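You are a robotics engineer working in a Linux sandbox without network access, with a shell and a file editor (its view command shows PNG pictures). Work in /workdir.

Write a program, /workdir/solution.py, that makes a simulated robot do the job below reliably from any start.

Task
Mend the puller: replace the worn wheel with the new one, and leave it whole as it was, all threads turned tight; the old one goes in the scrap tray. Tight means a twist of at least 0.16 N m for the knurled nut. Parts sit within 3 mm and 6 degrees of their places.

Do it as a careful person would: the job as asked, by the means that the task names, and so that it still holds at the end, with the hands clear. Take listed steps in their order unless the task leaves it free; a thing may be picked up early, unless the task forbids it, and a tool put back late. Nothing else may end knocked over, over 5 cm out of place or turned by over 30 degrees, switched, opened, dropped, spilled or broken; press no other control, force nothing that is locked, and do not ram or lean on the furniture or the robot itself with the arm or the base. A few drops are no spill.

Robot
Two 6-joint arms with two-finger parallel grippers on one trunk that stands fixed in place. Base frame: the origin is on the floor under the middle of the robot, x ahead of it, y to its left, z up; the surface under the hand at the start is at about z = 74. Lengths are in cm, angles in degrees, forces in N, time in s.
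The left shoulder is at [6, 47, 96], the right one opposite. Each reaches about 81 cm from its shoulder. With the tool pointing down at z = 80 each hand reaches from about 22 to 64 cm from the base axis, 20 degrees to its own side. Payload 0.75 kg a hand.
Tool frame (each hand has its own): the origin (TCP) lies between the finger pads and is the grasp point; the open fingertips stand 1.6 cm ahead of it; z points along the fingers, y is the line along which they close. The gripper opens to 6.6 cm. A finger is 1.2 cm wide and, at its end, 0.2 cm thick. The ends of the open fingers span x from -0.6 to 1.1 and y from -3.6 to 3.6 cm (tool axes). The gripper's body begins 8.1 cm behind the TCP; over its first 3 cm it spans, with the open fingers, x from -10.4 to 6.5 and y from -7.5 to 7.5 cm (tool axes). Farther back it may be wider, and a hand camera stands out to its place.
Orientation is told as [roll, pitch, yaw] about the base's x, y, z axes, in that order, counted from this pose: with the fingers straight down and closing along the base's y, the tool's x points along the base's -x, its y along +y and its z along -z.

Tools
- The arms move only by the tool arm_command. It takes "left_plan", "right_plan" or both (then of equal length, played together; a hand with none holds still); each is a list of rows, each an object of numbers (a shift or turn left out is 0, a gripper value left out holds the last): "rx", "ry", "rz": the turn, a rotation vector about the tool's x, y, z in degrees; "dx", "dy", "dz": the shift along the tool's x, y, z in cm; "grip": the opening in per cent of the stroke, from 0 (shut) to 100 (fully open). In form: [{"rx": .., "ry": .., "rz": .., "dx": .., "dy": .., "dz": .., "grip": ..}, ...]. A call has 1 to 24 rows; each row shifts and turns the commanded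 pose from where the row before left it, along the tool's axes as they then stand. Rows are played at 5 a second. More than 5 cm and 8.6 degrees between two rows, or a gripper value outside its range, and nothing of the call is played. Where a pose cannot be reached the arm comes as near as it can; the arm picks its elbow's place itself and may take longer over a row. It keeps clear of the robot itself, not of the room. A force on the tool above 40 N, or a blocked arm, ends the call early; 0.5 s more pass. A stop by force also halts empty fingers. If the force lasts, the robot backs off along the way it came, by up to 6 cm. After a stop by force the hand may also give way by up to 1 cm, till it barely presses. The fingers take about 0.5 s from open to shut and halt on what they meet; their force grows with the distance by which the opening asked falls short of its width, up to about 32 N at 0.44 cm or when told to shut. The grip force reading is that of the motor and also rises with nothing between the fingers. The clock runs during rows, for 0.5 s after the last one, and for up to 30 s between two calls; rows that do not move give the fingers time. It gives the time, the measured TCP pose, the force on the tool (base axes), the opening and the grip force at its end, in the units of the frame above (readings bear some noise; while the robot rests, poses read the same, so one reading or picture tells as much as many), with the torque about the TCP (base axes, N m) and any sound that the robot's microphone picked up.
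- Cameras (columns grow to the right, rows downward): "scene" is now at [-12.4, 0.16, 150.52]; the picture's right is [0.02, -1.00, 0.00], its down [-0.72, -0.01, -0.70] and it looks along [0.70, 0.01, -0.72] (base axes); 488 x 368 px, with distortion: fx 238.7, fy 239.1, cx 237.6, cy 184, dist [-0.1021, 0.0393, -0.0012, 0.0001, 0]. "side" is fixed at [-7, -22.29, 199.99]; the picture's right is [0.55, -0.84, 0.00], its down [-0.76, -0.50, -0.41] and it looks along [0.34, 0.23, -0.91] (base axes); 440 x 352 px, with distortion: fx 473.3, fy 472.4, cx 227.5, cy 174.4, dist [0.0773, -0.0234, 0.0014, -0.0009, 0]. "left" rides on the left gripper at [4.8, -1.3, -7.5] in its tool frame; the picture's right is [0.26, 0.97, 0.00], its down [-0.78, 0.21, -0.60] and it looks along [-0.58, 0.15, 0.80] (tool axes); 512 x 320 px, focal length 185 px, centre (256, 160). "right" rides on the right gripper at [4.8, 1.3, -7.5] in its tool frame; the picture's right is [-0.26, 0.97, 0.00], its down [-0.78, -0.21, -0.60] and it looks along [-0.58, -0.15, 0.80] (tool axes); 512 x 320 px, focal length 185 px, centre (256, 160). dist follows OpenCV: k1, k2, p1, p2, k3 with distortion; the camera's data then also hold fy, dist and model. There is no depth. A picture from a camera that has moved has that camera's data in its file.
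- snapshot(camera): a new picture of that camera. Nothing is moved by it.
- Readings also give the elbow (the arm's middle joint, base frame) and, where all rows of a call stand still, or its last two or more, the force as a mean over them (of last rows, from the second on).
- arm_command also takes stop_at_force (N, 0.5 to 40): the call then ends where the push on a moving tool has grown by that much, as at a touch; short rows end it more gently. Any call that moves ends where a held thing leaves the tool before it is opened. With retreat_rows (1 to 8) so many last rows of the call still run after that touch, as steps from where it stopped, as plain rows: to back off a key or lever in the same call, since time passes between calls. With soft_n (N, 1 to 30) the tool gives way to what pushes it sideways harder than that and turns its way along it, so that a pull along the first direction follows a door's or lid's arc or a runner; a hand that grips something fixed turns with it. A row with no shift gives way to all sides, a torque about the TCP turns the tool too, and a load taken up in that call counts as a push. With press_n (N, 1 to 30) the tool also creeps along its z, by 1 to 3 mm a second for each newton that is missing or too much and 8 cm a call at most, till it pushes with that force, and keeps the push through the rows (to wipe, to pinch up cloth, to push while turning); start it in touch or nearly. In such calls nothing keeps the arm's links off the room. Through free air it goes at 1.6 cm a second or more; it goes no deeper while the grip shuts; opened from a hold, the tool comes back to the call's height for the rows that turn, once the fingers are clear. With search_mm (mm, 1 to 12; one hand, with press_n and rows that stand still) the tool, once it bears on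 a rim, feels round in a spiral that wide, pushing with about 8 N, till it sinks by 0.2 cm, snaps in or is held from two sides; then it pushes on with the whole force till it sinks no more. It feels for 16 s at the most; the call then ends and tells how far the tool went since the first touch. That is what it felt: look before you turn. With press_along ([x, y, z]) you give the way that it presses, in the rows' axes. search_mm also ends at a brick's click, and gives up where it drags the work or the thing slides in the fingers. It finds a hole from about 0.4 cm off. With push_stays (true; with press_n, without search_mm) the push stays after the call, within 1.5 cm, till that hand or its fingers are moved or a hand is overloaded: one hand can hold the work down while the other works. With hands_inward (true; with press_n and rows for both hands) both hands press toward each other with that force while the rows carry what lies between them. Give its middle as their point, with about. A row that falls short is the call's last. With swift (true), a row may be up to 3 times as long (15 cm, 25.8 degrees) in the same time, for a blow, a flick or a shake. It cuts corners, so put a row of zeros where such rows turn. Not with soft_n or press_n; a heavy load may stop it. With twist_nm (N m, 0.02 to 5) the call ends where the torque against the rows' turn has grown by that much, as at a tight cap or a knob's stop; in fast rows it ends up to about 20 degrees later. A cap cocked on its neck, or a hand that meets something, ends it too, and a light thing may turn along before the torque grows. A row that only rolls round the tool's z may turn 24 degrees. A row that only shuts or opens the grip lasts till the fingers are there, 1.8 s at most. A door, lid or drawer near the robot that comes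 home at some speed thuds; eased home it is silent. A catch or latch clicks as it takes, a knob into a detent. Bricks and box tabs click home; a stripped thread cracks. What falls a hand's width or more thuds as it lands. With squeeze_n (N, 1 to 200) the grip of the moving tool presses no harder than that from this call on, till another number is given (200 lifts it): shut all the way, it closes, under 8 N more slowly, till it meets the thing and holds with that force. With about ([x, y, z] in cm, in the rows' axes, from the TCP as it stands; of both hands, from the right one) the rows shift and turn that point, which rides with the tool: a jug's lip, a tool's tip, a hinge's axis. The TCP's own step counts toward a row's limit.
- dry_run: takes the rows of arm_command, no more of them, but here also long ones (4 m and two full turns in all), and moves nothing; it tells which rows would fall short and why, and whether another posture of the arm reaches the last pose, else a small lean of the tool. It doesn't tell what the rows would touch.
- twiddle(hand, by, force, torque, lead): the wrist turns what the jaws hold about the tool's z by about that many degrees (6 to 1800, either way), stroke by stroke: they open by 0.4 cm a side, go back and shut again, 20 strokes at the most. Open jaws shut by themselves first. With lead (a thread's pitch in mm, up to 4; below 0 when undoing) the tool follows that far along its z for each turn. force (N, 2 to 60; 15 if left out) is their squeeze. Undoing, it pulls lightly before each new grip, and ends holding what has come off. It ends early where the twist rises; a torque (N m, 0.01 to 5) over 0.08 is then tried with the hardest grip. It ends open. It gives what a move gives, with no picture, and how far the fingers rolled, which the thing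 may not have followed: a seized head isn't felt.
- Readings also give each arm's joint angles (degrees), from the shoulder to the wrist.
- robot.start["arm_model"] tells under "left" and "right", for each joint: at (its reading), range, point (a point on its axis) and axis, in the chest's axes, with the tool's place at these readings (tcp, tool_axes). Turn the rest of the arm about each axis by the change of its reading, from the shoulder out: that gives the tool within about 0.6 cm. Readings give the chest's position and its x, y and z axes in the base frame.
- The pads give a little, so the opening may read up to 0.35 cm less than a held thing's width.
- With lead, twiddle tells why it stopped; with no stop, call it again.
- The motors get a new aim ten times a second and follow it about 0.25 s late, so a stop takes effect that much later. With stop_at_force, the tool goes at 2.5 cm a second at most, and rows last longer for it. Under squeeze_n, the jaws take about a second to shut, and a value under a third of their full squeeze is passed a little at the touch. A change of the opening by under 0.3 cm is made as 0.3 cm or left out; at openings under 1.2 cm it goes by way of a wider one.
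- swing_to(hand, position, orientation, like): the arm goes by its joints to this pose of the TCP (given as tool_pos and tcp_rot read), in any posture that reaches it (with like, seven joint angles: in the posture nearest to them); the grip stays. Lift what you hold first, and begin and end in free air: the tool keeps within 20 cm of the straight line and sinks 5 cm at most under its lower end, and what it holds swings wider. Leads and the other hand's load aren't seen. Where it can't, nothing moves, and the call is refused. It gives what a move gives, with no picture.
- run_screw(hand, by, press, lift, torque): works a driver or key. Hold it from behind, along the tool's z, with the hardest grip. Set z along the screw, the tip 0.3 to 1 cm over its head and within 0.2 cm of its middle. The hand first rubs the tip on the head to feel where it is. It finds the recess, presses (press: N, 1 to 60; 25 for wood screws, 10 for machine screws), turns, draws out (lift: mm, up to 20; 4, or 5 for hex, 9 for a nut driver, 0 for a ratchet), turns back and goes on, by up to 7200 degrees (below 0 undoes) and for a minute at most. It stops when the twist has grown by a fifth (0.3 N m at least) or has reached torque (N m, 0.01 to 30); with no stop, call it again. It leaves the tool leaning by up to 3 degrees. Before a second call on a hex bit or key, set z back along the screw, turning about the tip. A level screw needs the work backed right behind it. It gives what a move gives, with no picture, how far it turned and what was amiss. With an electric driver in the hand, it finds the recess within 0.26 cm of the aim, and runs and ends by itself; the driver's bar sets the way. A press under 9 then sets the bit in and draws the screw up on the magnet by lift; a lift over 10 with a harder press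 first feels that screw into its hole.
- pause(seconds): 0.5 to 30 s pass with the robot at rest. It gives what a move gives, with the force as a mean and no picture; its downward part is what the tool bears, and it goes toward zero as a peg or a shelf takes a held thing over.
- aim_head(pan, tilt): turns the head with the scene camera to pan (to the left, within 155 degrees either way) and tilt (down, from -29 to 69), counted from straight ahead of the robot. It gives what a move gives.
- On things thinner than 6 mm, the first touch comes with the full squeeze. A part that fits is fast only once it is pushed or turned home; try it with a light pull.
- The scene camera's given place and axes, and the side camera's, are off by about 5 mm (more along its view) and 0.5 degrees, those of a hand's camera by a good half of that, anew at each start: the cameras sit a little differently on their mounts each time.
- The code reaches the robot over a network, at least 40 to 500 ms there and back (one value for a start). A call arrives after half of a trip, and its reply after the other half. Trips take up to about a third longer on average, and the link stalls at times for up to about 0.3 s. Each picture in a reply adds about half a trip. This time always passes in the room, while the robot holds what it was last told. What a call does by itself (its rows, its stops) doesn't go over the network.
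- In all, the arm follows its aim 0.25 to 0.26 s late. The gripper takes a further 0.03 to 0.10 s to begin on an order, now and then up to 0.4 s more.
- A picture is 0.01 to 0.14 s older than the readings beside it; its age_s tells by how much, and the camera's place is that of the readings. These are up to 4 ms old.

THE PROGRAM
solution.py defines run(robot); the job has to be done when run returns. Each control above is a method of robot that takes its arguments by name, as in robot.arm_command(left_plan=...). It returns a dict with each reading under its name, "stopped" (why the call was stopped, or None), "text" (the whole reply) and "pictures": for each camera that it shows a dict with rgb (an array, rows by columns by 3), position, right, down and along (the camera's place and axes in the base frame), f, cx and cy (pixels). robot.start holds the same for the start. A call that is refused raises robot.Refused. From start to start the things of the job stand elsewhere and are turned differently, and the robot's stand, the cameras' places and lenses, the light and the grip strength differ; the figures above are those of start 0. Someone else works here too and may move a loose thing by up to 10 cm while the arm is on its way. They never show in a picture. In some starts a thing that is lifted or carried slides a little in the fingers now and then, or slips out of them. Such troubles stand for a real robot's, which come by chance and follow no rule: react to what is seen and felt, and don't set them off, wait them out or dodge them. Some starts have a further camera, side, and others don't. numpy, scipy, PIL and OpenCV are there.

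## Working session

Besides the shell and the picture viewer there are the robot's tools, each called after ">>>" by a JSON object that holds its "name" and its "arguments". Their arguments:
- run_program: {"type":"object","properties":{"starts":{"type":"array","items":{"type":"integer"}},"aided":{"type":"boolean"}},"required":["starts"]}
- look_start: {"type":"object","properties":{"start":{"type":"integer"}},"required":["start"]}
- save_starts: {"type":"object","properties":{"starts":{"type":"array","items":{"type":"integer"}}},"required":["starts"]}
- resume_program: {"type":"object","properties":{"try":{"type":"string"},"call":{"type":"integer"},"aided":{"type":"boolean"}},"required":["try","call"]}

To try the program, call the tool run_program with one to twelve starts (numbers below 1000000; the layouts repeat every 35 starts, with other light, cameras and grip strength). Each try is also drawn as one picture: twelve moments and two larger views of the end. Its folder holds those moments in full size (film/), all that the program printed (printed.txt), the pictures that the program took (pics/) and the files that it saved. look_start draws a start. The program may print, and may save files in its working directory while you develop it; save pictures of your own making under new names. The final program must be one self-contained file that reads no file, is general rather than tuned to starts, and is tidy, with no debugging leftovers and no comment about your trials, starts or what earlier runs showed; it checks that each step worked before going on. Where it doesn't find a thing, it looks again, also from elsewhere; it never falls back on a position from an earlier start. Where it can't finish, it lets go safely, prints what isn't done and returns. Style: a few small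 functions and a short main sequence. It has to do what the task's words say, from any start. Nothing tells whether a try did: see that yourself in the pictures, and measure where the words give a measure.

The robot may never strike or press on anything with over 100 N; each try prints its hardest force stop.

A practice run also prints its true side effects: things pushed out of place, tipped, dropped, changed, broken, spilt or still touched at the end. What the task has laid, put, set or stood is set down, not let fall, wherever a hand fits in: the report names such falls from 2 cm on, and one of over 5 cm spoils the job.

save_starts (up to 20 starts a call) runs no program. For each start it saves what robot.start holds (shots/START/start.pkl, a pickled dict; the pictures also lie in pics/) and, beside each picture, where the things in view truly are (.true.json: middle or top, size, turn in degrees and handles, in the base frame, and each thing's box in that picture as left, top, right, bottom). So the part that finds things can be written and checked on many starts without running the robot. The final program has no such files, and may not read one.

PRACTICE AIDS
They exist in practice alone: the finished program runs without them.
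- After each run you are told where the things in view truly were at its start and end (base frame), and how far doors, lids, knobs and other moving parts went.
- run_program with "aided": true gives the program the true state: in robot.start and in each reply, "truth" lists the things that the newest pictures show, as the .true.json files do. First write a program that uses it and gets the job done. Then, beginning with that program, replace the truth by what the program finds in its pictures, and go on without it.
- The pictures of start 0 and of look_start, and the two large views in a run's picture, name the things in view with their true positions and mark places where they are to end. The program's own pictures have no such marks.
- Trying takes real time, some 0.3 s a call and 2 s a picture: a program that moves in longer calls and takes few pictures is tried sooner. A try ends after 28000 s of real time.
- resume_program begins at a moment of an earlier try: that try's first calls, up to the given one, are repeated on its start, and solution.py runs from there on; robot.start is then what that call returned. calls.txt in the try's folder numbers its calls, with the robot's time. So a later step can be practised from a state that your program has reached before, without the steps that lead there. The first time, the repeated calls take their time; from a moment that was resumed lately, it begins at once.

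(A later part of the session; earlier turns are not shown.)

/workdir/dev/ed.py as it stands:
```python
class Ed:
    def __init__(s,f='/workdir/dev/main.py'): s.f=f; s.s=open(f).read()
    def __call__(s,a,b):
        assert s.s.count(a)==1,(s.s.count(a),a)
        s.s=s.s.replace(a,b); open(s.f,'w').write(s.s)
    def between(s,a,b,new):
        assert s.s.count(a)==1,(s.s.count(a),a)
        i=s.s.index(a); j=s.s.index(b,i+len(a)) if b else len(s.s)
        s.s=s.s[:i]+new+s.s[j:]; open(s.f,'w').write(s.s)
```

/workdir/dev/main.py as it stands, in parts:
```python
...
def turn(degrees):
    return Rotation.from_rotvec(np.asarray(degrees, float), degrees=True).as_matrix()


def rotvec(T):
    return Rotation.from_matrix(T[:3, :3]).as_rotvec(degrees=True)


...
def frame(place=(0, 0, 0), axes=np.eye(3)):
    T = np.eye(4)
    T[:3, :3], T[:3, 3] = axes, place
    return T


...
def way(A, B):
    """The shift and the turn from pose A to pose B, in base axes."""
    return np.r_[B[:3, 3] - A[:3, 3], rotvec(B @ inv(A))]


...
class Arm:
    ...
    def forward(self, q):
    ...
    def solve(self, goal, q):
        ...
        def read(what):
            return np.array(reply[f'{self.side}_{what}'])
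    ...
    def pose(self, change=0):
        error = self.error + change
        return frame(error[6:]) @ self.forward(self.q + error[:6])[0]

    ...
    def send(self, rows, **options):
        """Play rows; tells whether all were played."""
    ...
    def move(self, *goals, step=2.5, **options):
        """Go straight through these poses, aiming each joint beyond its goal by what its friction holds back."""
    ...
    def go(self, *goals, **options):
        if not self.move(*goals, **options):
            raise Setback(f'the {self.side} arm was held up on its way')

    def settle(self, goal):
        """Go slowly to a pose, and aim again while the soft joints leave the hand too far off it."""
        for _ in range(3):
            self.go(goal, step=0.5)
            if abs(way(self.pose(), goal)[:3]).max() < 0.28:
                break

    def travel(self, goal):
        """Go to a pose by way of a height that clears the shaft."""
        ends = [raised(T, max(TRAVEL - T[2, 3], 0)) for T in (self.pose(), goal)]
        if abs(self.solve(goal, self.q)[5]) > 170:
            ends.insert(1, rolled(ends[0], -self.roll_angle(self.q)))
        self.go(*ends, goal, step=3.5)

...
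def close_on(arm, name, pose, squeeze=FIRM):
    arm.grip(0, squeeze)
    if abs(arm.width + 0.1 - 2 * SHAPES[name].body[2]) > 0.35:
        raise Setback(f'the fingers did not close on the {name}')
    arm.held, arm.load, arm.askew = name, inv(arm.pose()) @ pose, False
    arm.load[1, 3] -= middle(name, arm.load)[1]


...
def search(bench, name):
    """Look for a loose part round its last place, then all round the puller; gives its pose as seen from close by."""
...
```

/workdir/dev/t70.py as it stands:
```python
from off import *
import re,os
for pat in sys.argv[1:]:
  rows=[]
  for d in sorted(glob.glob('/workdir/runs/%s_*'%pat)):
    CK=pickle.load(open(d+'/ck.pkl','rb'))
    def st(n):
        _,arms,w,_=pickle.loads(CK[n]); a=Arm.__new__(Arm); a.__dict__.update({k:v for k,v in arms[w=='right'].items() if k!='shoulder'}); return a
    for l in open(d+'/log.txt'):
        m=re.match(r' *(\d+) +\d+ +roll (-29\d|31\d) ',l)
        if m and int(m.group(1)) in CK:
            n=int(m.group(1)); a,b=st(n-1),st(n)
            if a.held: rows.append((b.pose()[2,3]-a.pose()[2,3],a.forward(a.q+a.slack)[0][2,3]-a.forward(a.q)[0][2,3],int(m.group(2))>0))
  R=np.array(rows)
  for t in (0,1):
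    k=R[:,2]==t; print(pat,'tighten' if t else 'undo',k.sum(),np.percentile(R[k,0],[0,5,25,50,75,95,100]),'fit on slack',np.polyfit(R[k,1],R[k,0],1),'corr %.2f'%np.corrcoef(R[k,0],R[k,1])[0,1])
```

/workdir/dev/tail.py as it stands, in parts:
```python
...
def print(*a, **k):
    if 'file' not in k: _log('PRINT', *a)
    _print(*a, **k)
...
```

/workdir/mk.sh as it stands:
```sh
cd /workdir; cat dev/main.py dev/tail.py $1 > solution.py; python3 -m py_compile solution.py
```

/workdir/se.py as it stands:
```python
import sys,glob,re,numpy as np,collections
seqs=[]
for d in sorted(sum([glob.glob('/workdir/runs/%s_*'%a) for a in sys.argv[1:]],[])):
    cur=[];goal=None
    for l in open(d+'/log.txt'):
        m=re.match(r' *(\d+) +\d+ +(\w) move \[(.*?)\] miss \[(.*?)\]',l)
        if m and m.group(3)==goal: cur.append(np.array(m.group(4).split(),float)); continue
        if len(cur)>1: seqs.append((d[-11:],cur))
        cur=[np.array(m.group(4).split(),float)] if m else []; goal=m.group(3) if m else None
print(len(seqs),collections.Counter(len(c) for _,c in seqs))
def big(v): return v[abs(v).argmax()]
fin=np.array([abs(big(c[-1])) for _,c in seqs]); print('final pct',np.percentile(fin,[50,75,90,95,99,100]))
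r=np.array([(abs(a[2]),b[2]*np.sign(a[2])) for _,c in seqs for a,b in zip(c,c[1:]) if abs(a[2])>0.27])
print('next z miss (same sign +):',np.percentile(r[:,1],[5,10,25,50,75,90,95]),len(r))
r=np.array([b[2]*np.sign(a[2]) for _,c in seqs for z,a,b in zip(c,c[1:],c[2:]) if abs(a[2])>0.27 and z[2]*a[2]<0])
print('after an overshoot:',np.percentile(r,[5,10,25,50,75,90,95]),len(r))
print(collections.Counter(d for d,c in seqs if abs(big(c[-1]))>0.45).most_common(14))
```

```bash
cd /workdir; python3 - <<'E'
import sys; sys.path.insert(0,'/workdir/dev')
from ed import Ed
e=Ed()
e('''def ring(radius, z, n=12):''','''def rows_between(A, B):
    """The rows of arm_command that lead from pose A to pose B."""
    shift, spin = (inv(A) @ B)[:3, 3], rotvec(inv(A) @ B)
    n = int(max(np.ceil(norm(shift) / 4.8), np.ceil(norm(spin) / 8.4), 1))
    return [dict(zip(('dx', 'dy', 'dz', 'rx', 'ry', 'rz'), (np.r_[shift, spin] / n).tolist()))] * n


def ring(radius, z, n=12):''')
e.between("    def move(self, *goals","    def go(self",'''    def move(self, *goals, step=2.5, allowance=1.0, **options):
        """Go straight through these poses, aiming each joint beyond its goal by what its friction holds back."""
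        start, q, slack, rows = self.pose(), self.q, self.slack, []
        aim = q + slack
        for goal in map(self.within_reach, goals):
            leg = way(start, goal)
            n = int(max(np.ceil(norm(leg[:3]) / step), np.ceil(norm(leg[3:]) / 6), 1))
            for f in np.arange(1, n + 1) / n:
                via = frame(start[:3, 3] + f * leg[:3] - self.error[6:], turn(f * leg[3:]) @ start[:3, :3])
                change = self.solve(via, q + self.error[:6]) - self.error[:6] - q
                q, slack = q + change, np.clip(slack + 10 * self.PLAY * change, -self.PLAY, self.PLAY)
                last, aim = aim, q + self.slack + allowance * (slack - self.slack)
                rows += rows_between(self.forward(last)[0], self.forward(aim)[0])
            start = goal
        before = self.q
        if not self.send(rows + [{'dx': 0.0}], **options):
            return False
        self.slack = np.where(abs(self.q - before) > 0.25, slack, np.clip(aim - self.q, -self.PLAY, self.PLAY))
        return True

''')
e.between("    def settle(self, goal):","    def travel(",'''    def settle(self, goal):
        """Go slowly to a pose; while the hand rests too far off it, aim again with less allowance for friction."""
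        for allowance in (1, 0.85, 0.5, 0.35, 0.35, 0.35):
            self.go(goal, step=0.5, allowance=allowance)
            if abs(way(self.pose(), goal)[:3]).max() < 0.28:
                break

    def relax(self):
        """Take back most of the allowance for friction, so that the hand does not push at what it grips."""
        before, self.slack = self.slack, 0.3 * self.slack
        self.send(rows_between(self.forward(self.q + before)[0], self.forward(self.q + self.slack)[0]))

''')
e("""lean, 0), roll))
    close_on(""","""lean, 0), roll))
    arm.relax()
    close_on(""")
E
sh mk.sh; cp dev/main.py dev/main_v47.py
```

```text
(no output)
```

>>> {"name": "run_program", "arguments": {"starts": [102,67,137,277,97,111], "aided": true}}

```text
start 102: the program ran to its end; ended at 628 s after 346 calls; force stops 0; side effects: none; picture: runs/047_start102/film.png
truly, at the start (base frame, cm): wheel middle [38.5, 16.9, 75.1], turned -169.0 degrees; spacer sleeve middle [43.5, 0.5, 80.8], turned -90.0 degrees; wheel middle [43.5, 0.5, 83.1], turned -90.0 degrees; toothed pulley middle [43.5, 0.5, 85.2], turned -90.0 degrees; knurled nut middle [43.5, 0.5, 87.3], turned -90.0 degrees; worn wheel middle [43.5, 0.5, 78.5], turned -90.0 degrees; scrap tray top [44.5, -14.7, 74.4], turned -90.0 degrees; binding thread cone middle [33.5, -29.2, 82.4], turned -40.0 degrees; binding thread cone middle [46.0, -29.2, 82.4], turned 10.0 degrees; scrap tray middle [44.5, -14.7, 75.5], turned -90.0 degrees; binding thread cone middle [58.5, -29.2, 82.4], turned -90.0 degrees; square post middle [55.0, -39.7, 86.6], turned -90.0 degrees; square post middle [61.0, -39.7, 86.6], turned -90.0 degrees
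truly, at the end (base frame, cm): wheel middle [43.5, 0.6, 78.5], turned -146.0 degrees; spacer sleeve middle [43.5, 0.5, 80.8], turned -85.0 degrees; wheel middle [43.5, 0.5, 83.1], turned -36.0 degrees; toothed pulley middle [43.5, 0.5, 85.2], turned -73.0 degrees; knurled nut middle [43.5, 0.5, 87.4], turned 157.0 degrees; worn wheel middle [44.8, -14.4, 75.5], turned -111.0 degrees; scrap tray top [44.6, -14.6, 74.4], turned -90.0 degrees; binding thread cone middle [33.5, -29.2, 82.4], turned -40.0 degrees; binding thread cone middle [46.0, -29.2, 82.4], turned 10.0 degrees; square post middle [55.0, -39.7, 86.6], turned -90.0 degrees; binding thread cone middle [58.5, -29.2, 82.4], turned -90.0 degrees; square post middle [61.0, -39.7, 86.6], turned -90.0 degrees; thread guide bar middle [32.0, -58.2, 75.8], turned -90.0 degrees; scrap tray middle [44.6, -14.6, 75.5], turned -90.0 degrees; bar rest middle [32.0, -58.2, 74.7], turned -90.0 degrees
The puller is mended and the worn wheel lies in the scrap tray.

start 67: the program ran to its end; ended at 555 s after 336 calls; force stops 0; side effects: none; picture: runs/047_start67/film.png
truly, at the start (base frame, cm): wheel middle [38.5, 16.9, 75.1], turned -169.0 degrees; wheel middle [43.5, 0.5, 83.1], turned -90.0 degrees; toothed pulley middle [43.5, 0.5, 85.2], turned -90.0 degrees; knurled nut middle [43.5, 0.5, 87.3], turned -90.0 degrees; worn wheel middle [43.5, 0.5, 78.5], turned -90.0 degrees; scrap tray top [44.5, -14.7, 74.4], turned -90.0 degrees; binding thread cone middle [33.5, -29.2, 82.4], turned -40.0 degrees; binding thread cone middle [46.0, -29.2, 82.4], turned 10.0 degrees; scrap tray middle [44.5, -14.7, 75.5], turned -90.0 degrees; puller leaflet middle [70.9, -1.1, 87.3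], turned -87.0 degrees; binding thread cone middle [58.5, -29.2, 82.4], turned -90.0 degrees
truly, at the end (base frame, cm): wheel middle [43.5, 0.5, 78.5], turned -147.0 degrees; spacer sleeve middle [43.5, 0.5, 80.8], turned -69.0 degrees; wheel middle [43.5, 0.5, 83.1], turned -85.0 degrees; toothed pulley middle [43.5, 0.5, 85.2], turned -85.0 degrees; knurled nut middle [43.5, 0.5, 87.3], turned 161.0 degrees; worn wheel middle [44.8, -14.5, 75.5], turned -109.0 degrees; scrap tray top [44.6, -14.6, 74.4], turned -90.0 degrees; binding thread cone middle [33.5, -29.2, 82.4], turned -40.0 degrees; binding thread cone middle [46.0, -29.2, 82.4], turned 10.0 degrees; square post middle [55.0, -39.7, 86.6], turned -90.0 degrees; square post middle [61.0, -39.7, 86.6], turned -90.0 degrees; binding thread cone middle [58.5, -29.2, 82.4], turned -90.0 degrees; thread guide bar middle [32.0, -58.2, 75.8], turned -90.0 degrees; bar rest middle [32.0, -58.2, 74.7], turned -90.0 degrees; scrap tray middle [44.6, -14.6, 75.5], turned -90.0 degrees
truly, parts that move: door lever turns from 0 (shut) to 40 (open) degrees: -0 at the start, -0 to -0 on the way, -0 at the end
The puller is mended and the worn wheel lies in the scrap tray.

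start 137: the program ran to its end; ended at 567 s after 355 calls; force stops 0; side effects: none; picture: runs/047_start137/film.png
truly, at the start (base frame, cm): wheel middle [38.5, 16.9, 75.1], turned -169.0 degrees; wheel middle [43.5, 0.5, 83.1], turned -90.0 degrees; toothed pulley middle [43.5, 0.5, 85.2], turned -90.0 degrees; knurled nut middle [43.5, 0.5, 87.3], turned -90.0 degrees; worn wheel middle [43.5, 0.5, 78.5], turned -90.0 degrees; scrap tray top [44.5, -14.7, 74.4], turned -90.0 degrees; binding thread cone middle [33.5, -29.2, 82.4], turned -40.0 degrees; binding thread cone middle [46.0, -29.2, 82.4], turned 10.0 degrees; scrap tray middle [44.5, -14.7, 75.5], turned -90.0 degrees; binding thread cone middle [58.5, -29.2, 82.4], turned -90.0 degrees; square post middle [55.0, -39.7, 86.6], turned -90.0 degrees; square post middle [61.0, -39.7, 86.6], turned -90.0 degrees; puller leaflet middle [70.9, -1.1, 87.3], turned -87.0 degrees
truly, at the end (base frame, cm): wheel middle [43.5, 0.5, 78.5], turned 177.0 degrees; spacer sleeve middle [43.5, 0.5, 80.8], turned -98.0 degrees; wheel middle [43.5, 0.5, 83.1], turned -89.0 degrees; toothed pulley middle [43.5, 0.5, 85.2], turned -87.0 degrees; knurled nut middle [43.5, 0.5, 87.3], turned 160.0 degrees; worn wheel middle [44.5, -14.6, 75.5], turned -122.0 degrees; scrap tray top [44.6, -14.6, 74.4], turned -90.0 degrees; binding thread cone middle [33.5, -29.2, 82.4], turned -40.0 degrees; binding thread cone middle [46.0, -29.2, 82.4], turned 10.0 degrees; square post middle [55.0, -39.7, 86.6], turned -90.0 degrees; square post middle [61.0, -39.7, 86.6], turned -90.0 degrees; binding thread cone middle [58.5, -29.2, 82.4], turned -90.0 degrees; thread guide bar middle [32.0, -58.2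, 75.8], turned -90.0 degrees; bar rest middle [32.0, -58.2, 74.7], turned -90.0 degrees; scrap tray middle [44.6, -14.6, 75.5], turned -90.0 degrees
truly, parts that move: door lever turns from 0 (shut) to 40 (open) degrees: -0 at the start, -0 to -0 on the way, -0 at the end
Setback: the new wheel is not where it was.
The puller is mended and the worn wheel lies in the scrap tray.

start 277: the program ran to its end; ended at 648 s after 332 calls; force stops 0; side effects: none; picture: runs/047_start277/film.png
truly, at the start (base frame, cm): wheel middle [38.5, 16.9, 75.1], turned -169.0 degrees; wheel middle [43.5, 0.5, 83.1], turned -90.0 degrees; toothed pulley middle [43.5, 0.5, 85.2], turned -90.0 degrees; knurled nut middle [43.5, 0.5, 87.3], turned -90.0 degrees; worn wheel middle [43.5, 0.5, 78.5], turned -90.0 degrees; scrap tray top [44.5, -14.7, 74.4], turned -90.0 degrees; binding thread cone middle [33.5, -29.2, 82.4], turned -40.0 degrees; binding thread cone middle [46.0, -29.2, 82.4], turned 10.0 degrees; scrap tray middle [44.5, -14.7, 75.5], turned -90.0 degrees
truly, at the end (base frame, cm): wheel middle [43.5, 0.6, 78.5], turned -146.0 degrees; spacer sleeve middle [43.5, 0.5, 80.8], turned -84.0 degrees; wheel middle [43.5, 0.5, 83.1], turned -87.0 degrees; toothed pulley middle [43.5, 0.5, 85.2], turned -86.0 degrees; knurled nut middle [43.5, 0.5, 87.3], turned 160.0 degrees; worn wheel middle [44.9, -14.8, 75.5], turned -126.0 degrees; scrap tray top [44.5, -14.7, 74.4], turned -90.0 degrees; binding thread cone middle [33.5, -29.2, 82.4], turned -40.0 degrees; binding thread cone middle [46.0, -29.2, 82.4], turned 10.0 degrees; square post middle [55.0, -39.7, 86.6], turned -90.0 degrees; square post middle [61.0, -39.7,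 86.6], turned -90.0 degrees; binding thread cone middle [58.5, -29.2, 82.4], turned -90.0 degrees; thread guide bar middle [32.0, -58.2, 75.8], turned -90.0 degrees; scrap tray middle [44.5, -14.7, 75.5], turned -90.0 degrees; bar rest middle [32.0, -58.2, 74.7], turned -90.0 degrees
truly, parts that move: door lever turns from 0 (shut) to 40 (open) degrees: -0 at the start, -0 to -0 on the way, -0 at the end
The puller is mended and the worn wheel lies in the scrap tray.

start 97: the program ran to its end; ended at 558 s after 340 calls; force stops 0; side effects: none; picture: runs/047_start97/film.png
truly, at the start (base frame, cm): wheel middle [43.8, 5.1, 75.1], turned 149.0 degrees; wheel middle [48.5, -9.5, 83.1], turned -90.0 degrees; toothed pulley middle [48.5, -9.5, 85.2], turned -90.0 degrees; knurled nut middle [48.5, -9.5, 87.3], turned -90.0 degrees; worn wheel middle [48.5, -9.5, 78.5], turned -90.0 degrees; scrap tray top [49.5, -24.7, 74.4], turned -90.0 degrees; binding thread cone middle [38.5, -39.2, 82.4], turned -40.0 degrees; binding thread cone middle [51.0, -39.2, 82.4], turned 10.0 degrees; scrap tray middle [49.5, -24.7, 75.5], turned -90.0 degrees; binding thread cone middle [63.5, -39.2, 82.4], turned -90.0 degrees; square post middle [60.0, -49.7, 86.6], turned -90.0 degrees; square post middle [66.0, -49.7, 86.6], turned -90.0 degrees; puller leaflet middle [75.6, -10.6, 87.3], turned -92.0 degrees; post holder middle [63.0, -49.7, 75.6], turned 0.0 degrees
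truly, at the end (base frame, cm): wheel middle [48.5, -9.5, 78.5], turned -178.0 degrees; spacer sleeve middle [48.5, -9.5, 80.8], turned -82.0 degrees; wheel middle [48.5, -9.5, 83.1], turned -82.0 degrees; toothed pulley middle [48.5, -9.5, 85.2], turned -75.0 degrees; knurled nut middle [48.5, -9.5, 87.4], turned 142.0 degrees; worn wheel middle [49.6, -24.7, 75.5], turned -117.0 degrees; scrap tray top [49.6, -24.7, 74.4], turned -90.0 degrees; binding thread cone middle [38.5, -39.2, 82.4], turned -40.0 degrees; binding thread cone middle [51.0, -39.2, 82.4], turned 10.0 degrees; scrap tray middle [49.6, -24.7, 75.5], turned -90.0 degrees; square post middle [60.0, -49.7, 86.6], turned -90.0 degrees
Setback: the pulley slipped out of the fingers.
The puller is mended and the worn wheel lies in the scrap tray.

start 111: the program ran to its end; ended at 628 s after 324 calls; force stops 0; side effects: none; picture: runs/047_start111/film.png
truly, at the start (base frame, cm): wheel middle [36.1, 16.1, 75.1], turned -113.0 degrees; wheel middle [48.5, 10.5, 83.1], turned -90.0 degrees; toothed pulley middle [48.5, 10.5, 85.2], turned -90.0 degrees; knurled nut middle [48.5, 10.5, 87.3], turned -90.0 degrees; worn wheel middle [48.5, 10.5, 78.5], turned -90.0 degrees; scrap tray top [49.5, -4.7, 74.4], turned -90.0 degrees; binding thread cone middle [38.5, -19.2, 82.4], turned -40.0 degrees; binding thread cone middle [51.0, -19.2, 82.4], turned 10.0 degrees; scrap tray middle [49.5, -4.7, 75.5], turned -90.0 degrees; square post middle [60.0, -29.7, 86.6], turned -90.0 degrees; binding thread cone middle [63.5, -19.2, 82.4], turned -90.0 degrees; square post middle [66.0, -29.7, 86.6], turned -90.0 degrees
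truly, at the end (base frame, cm): wheel middle [48.5, 10.5, 78.5], turned -17.0 degrees; wheel middle [48.5, 10.5, 83.1], turned -90.0 degrees; toothed pulley middle [48.5, 10.5, 85.2], turned -92.0 degrees; knurled nut middle [48.5, 10.5, 87.4], turned 138.0 degrees; worn wheel middle [49.6, -4.8, 75.5], turned -115.0 degrees; scrap tray top [49.5, -4.6, 74.4], turned -90.0 degrees; binding thread cone middle [38.5, -19.2, 82.4], turned -40.0 degrees; binding thread cone middle [51.0, -19.2, 82.4], turned 10.0 degrees; thread guide bar middle [37.0, -48.2, 75.8], turned -90.0 degrees; bar rest middle [37.0, -48.2, 74.7], turned -90.0 degrees; square post middle [60.0, -29.7, 86.6], turned -90.0 degrees
truly, parts that move: door lever turns from 0 (shut) to 40 (open) degrees: -0 at the start, -0 to -0 on the way, -0 at the end
The puller is mended and the worn wheel lies in the scrap tray.
```

```bash
cd /workdir; python3 sm2.py 047 | cut -c1-300; python3 tn.py 047 | cut -c1-120; python3 se.py 047; cd dev; python3 t70.py 047; cd ..; awk 'length>120' dev/main.py; python3 - <<'E'
import ast,re
s=open('/workdir/dev/main.py').read()
names=set()
for n in ast.walk(ast.parse(s)):
    if isinstance(n,(ast.FunctionDef,ast.ClassDef)): names.add(n.name)
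    if isinstance(n,ast.Name): names.add(n.id)
    if isinstance(n,ast.Attribute) and isinstance(n.ctx,ast.Store): names.add(n.attr)
    if isinstance(n,ast.arg): names.add(n.arg)
print('used once:',[n for n in names if len(re.findall(r'\b%s\b'%n,s))<2])
E
```

```text
## 047_start67 t 555 F18 tw ['0.29'] 
## 047_start97 t 558 F22 tw ['0.31'] 228 put_on: the pulley slipped out of the fingers.
## 047_start102 t 628 F18 tw ['0.35'] 
## 047_start111 t 627 F20 tw ['0.34'] 
## 047_start137 t 566 F19 tw ['0.35'] 168 pick_up: the new wheel is not where it was.
## 047_start277 t 648 F18 tw ['0.31'] 
047_start102 right6 total 1961 z 12.4 false 1 0:0.35/0.2
047_start111 left0 total 2026 z 12.4 false 1 2:0.34/0.3
047_start137 left4 total 1970 z 12.3 false 1 0:0.35/0.1
047_start277 left4 total 1968 z 12.3 false 1 0:0.31/0.1
047_start67 left4 total 1967 z 12.3 false 1 1:0.29/0.4
047_start97 right0 total 2028 z 12.4 false 1 -2:0.30/0.2 -3:0.29/0.3 -3:0.31/0.3
47 Counter({2: 28, 3: 9, 4: 8, 5: 1, 6: 1})
final pct [0.16   0.215  0.25   0.26   0.2654 0.27  ]
next z miss (same sign +): [-0.6335 -0.512  -0.3175 -0.16    0.08    0.253   0.3145] 78
after an overshoot: [-0.53   -0.495  -0.32   -0.145   0.1525  0.285   0.3075] 26
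[]
047 undo 42 [-0.14  0.02  0.1   0.16  0.27  0.37  0.44] fit on slack [0.32 0.2 ] corr 0.40
047 tighten 28 [-0.71 -0.45 -0.19 -0.08  0.02  0.12  0.21] fit on slack [ 0.62 -0.11] corr 0.45
used once: ['property', 'run', 'map']
```

```bash
cd /workdir; cp dev/main.py solution.py; python3 -m py_compile solution.py; python3 - <<'E'
import glob,re,numpy as np
v=[]
for d in glob.glob('/workdir/runs/04[2-7]_*')+glob.glob('/workdir/runs/030_*'):
    L=open(d+'/log.txt').read().split('\n')
    a=[float(re.findall(r'\[(.*?)\]',l)[0].split(',')[2]) for p,l in zip(L,L[1:]) if re.search(r'roll 31\d ',l) and '!!' not in p and ('grip 0' in p or 'push' in p)]
    if a: v.append((np.median(a),max(a)))
print('twist read at the end of free strokes (median, max per run):',np.percentile(v,[0,50,90,100],axis=0).round(2).T)
E
```

```text
twist read at the end of free strokes (median, max per run): [[0.02 0.05 0.06 0.08]
 [0.05 0.08 0.09 0.12]]
```

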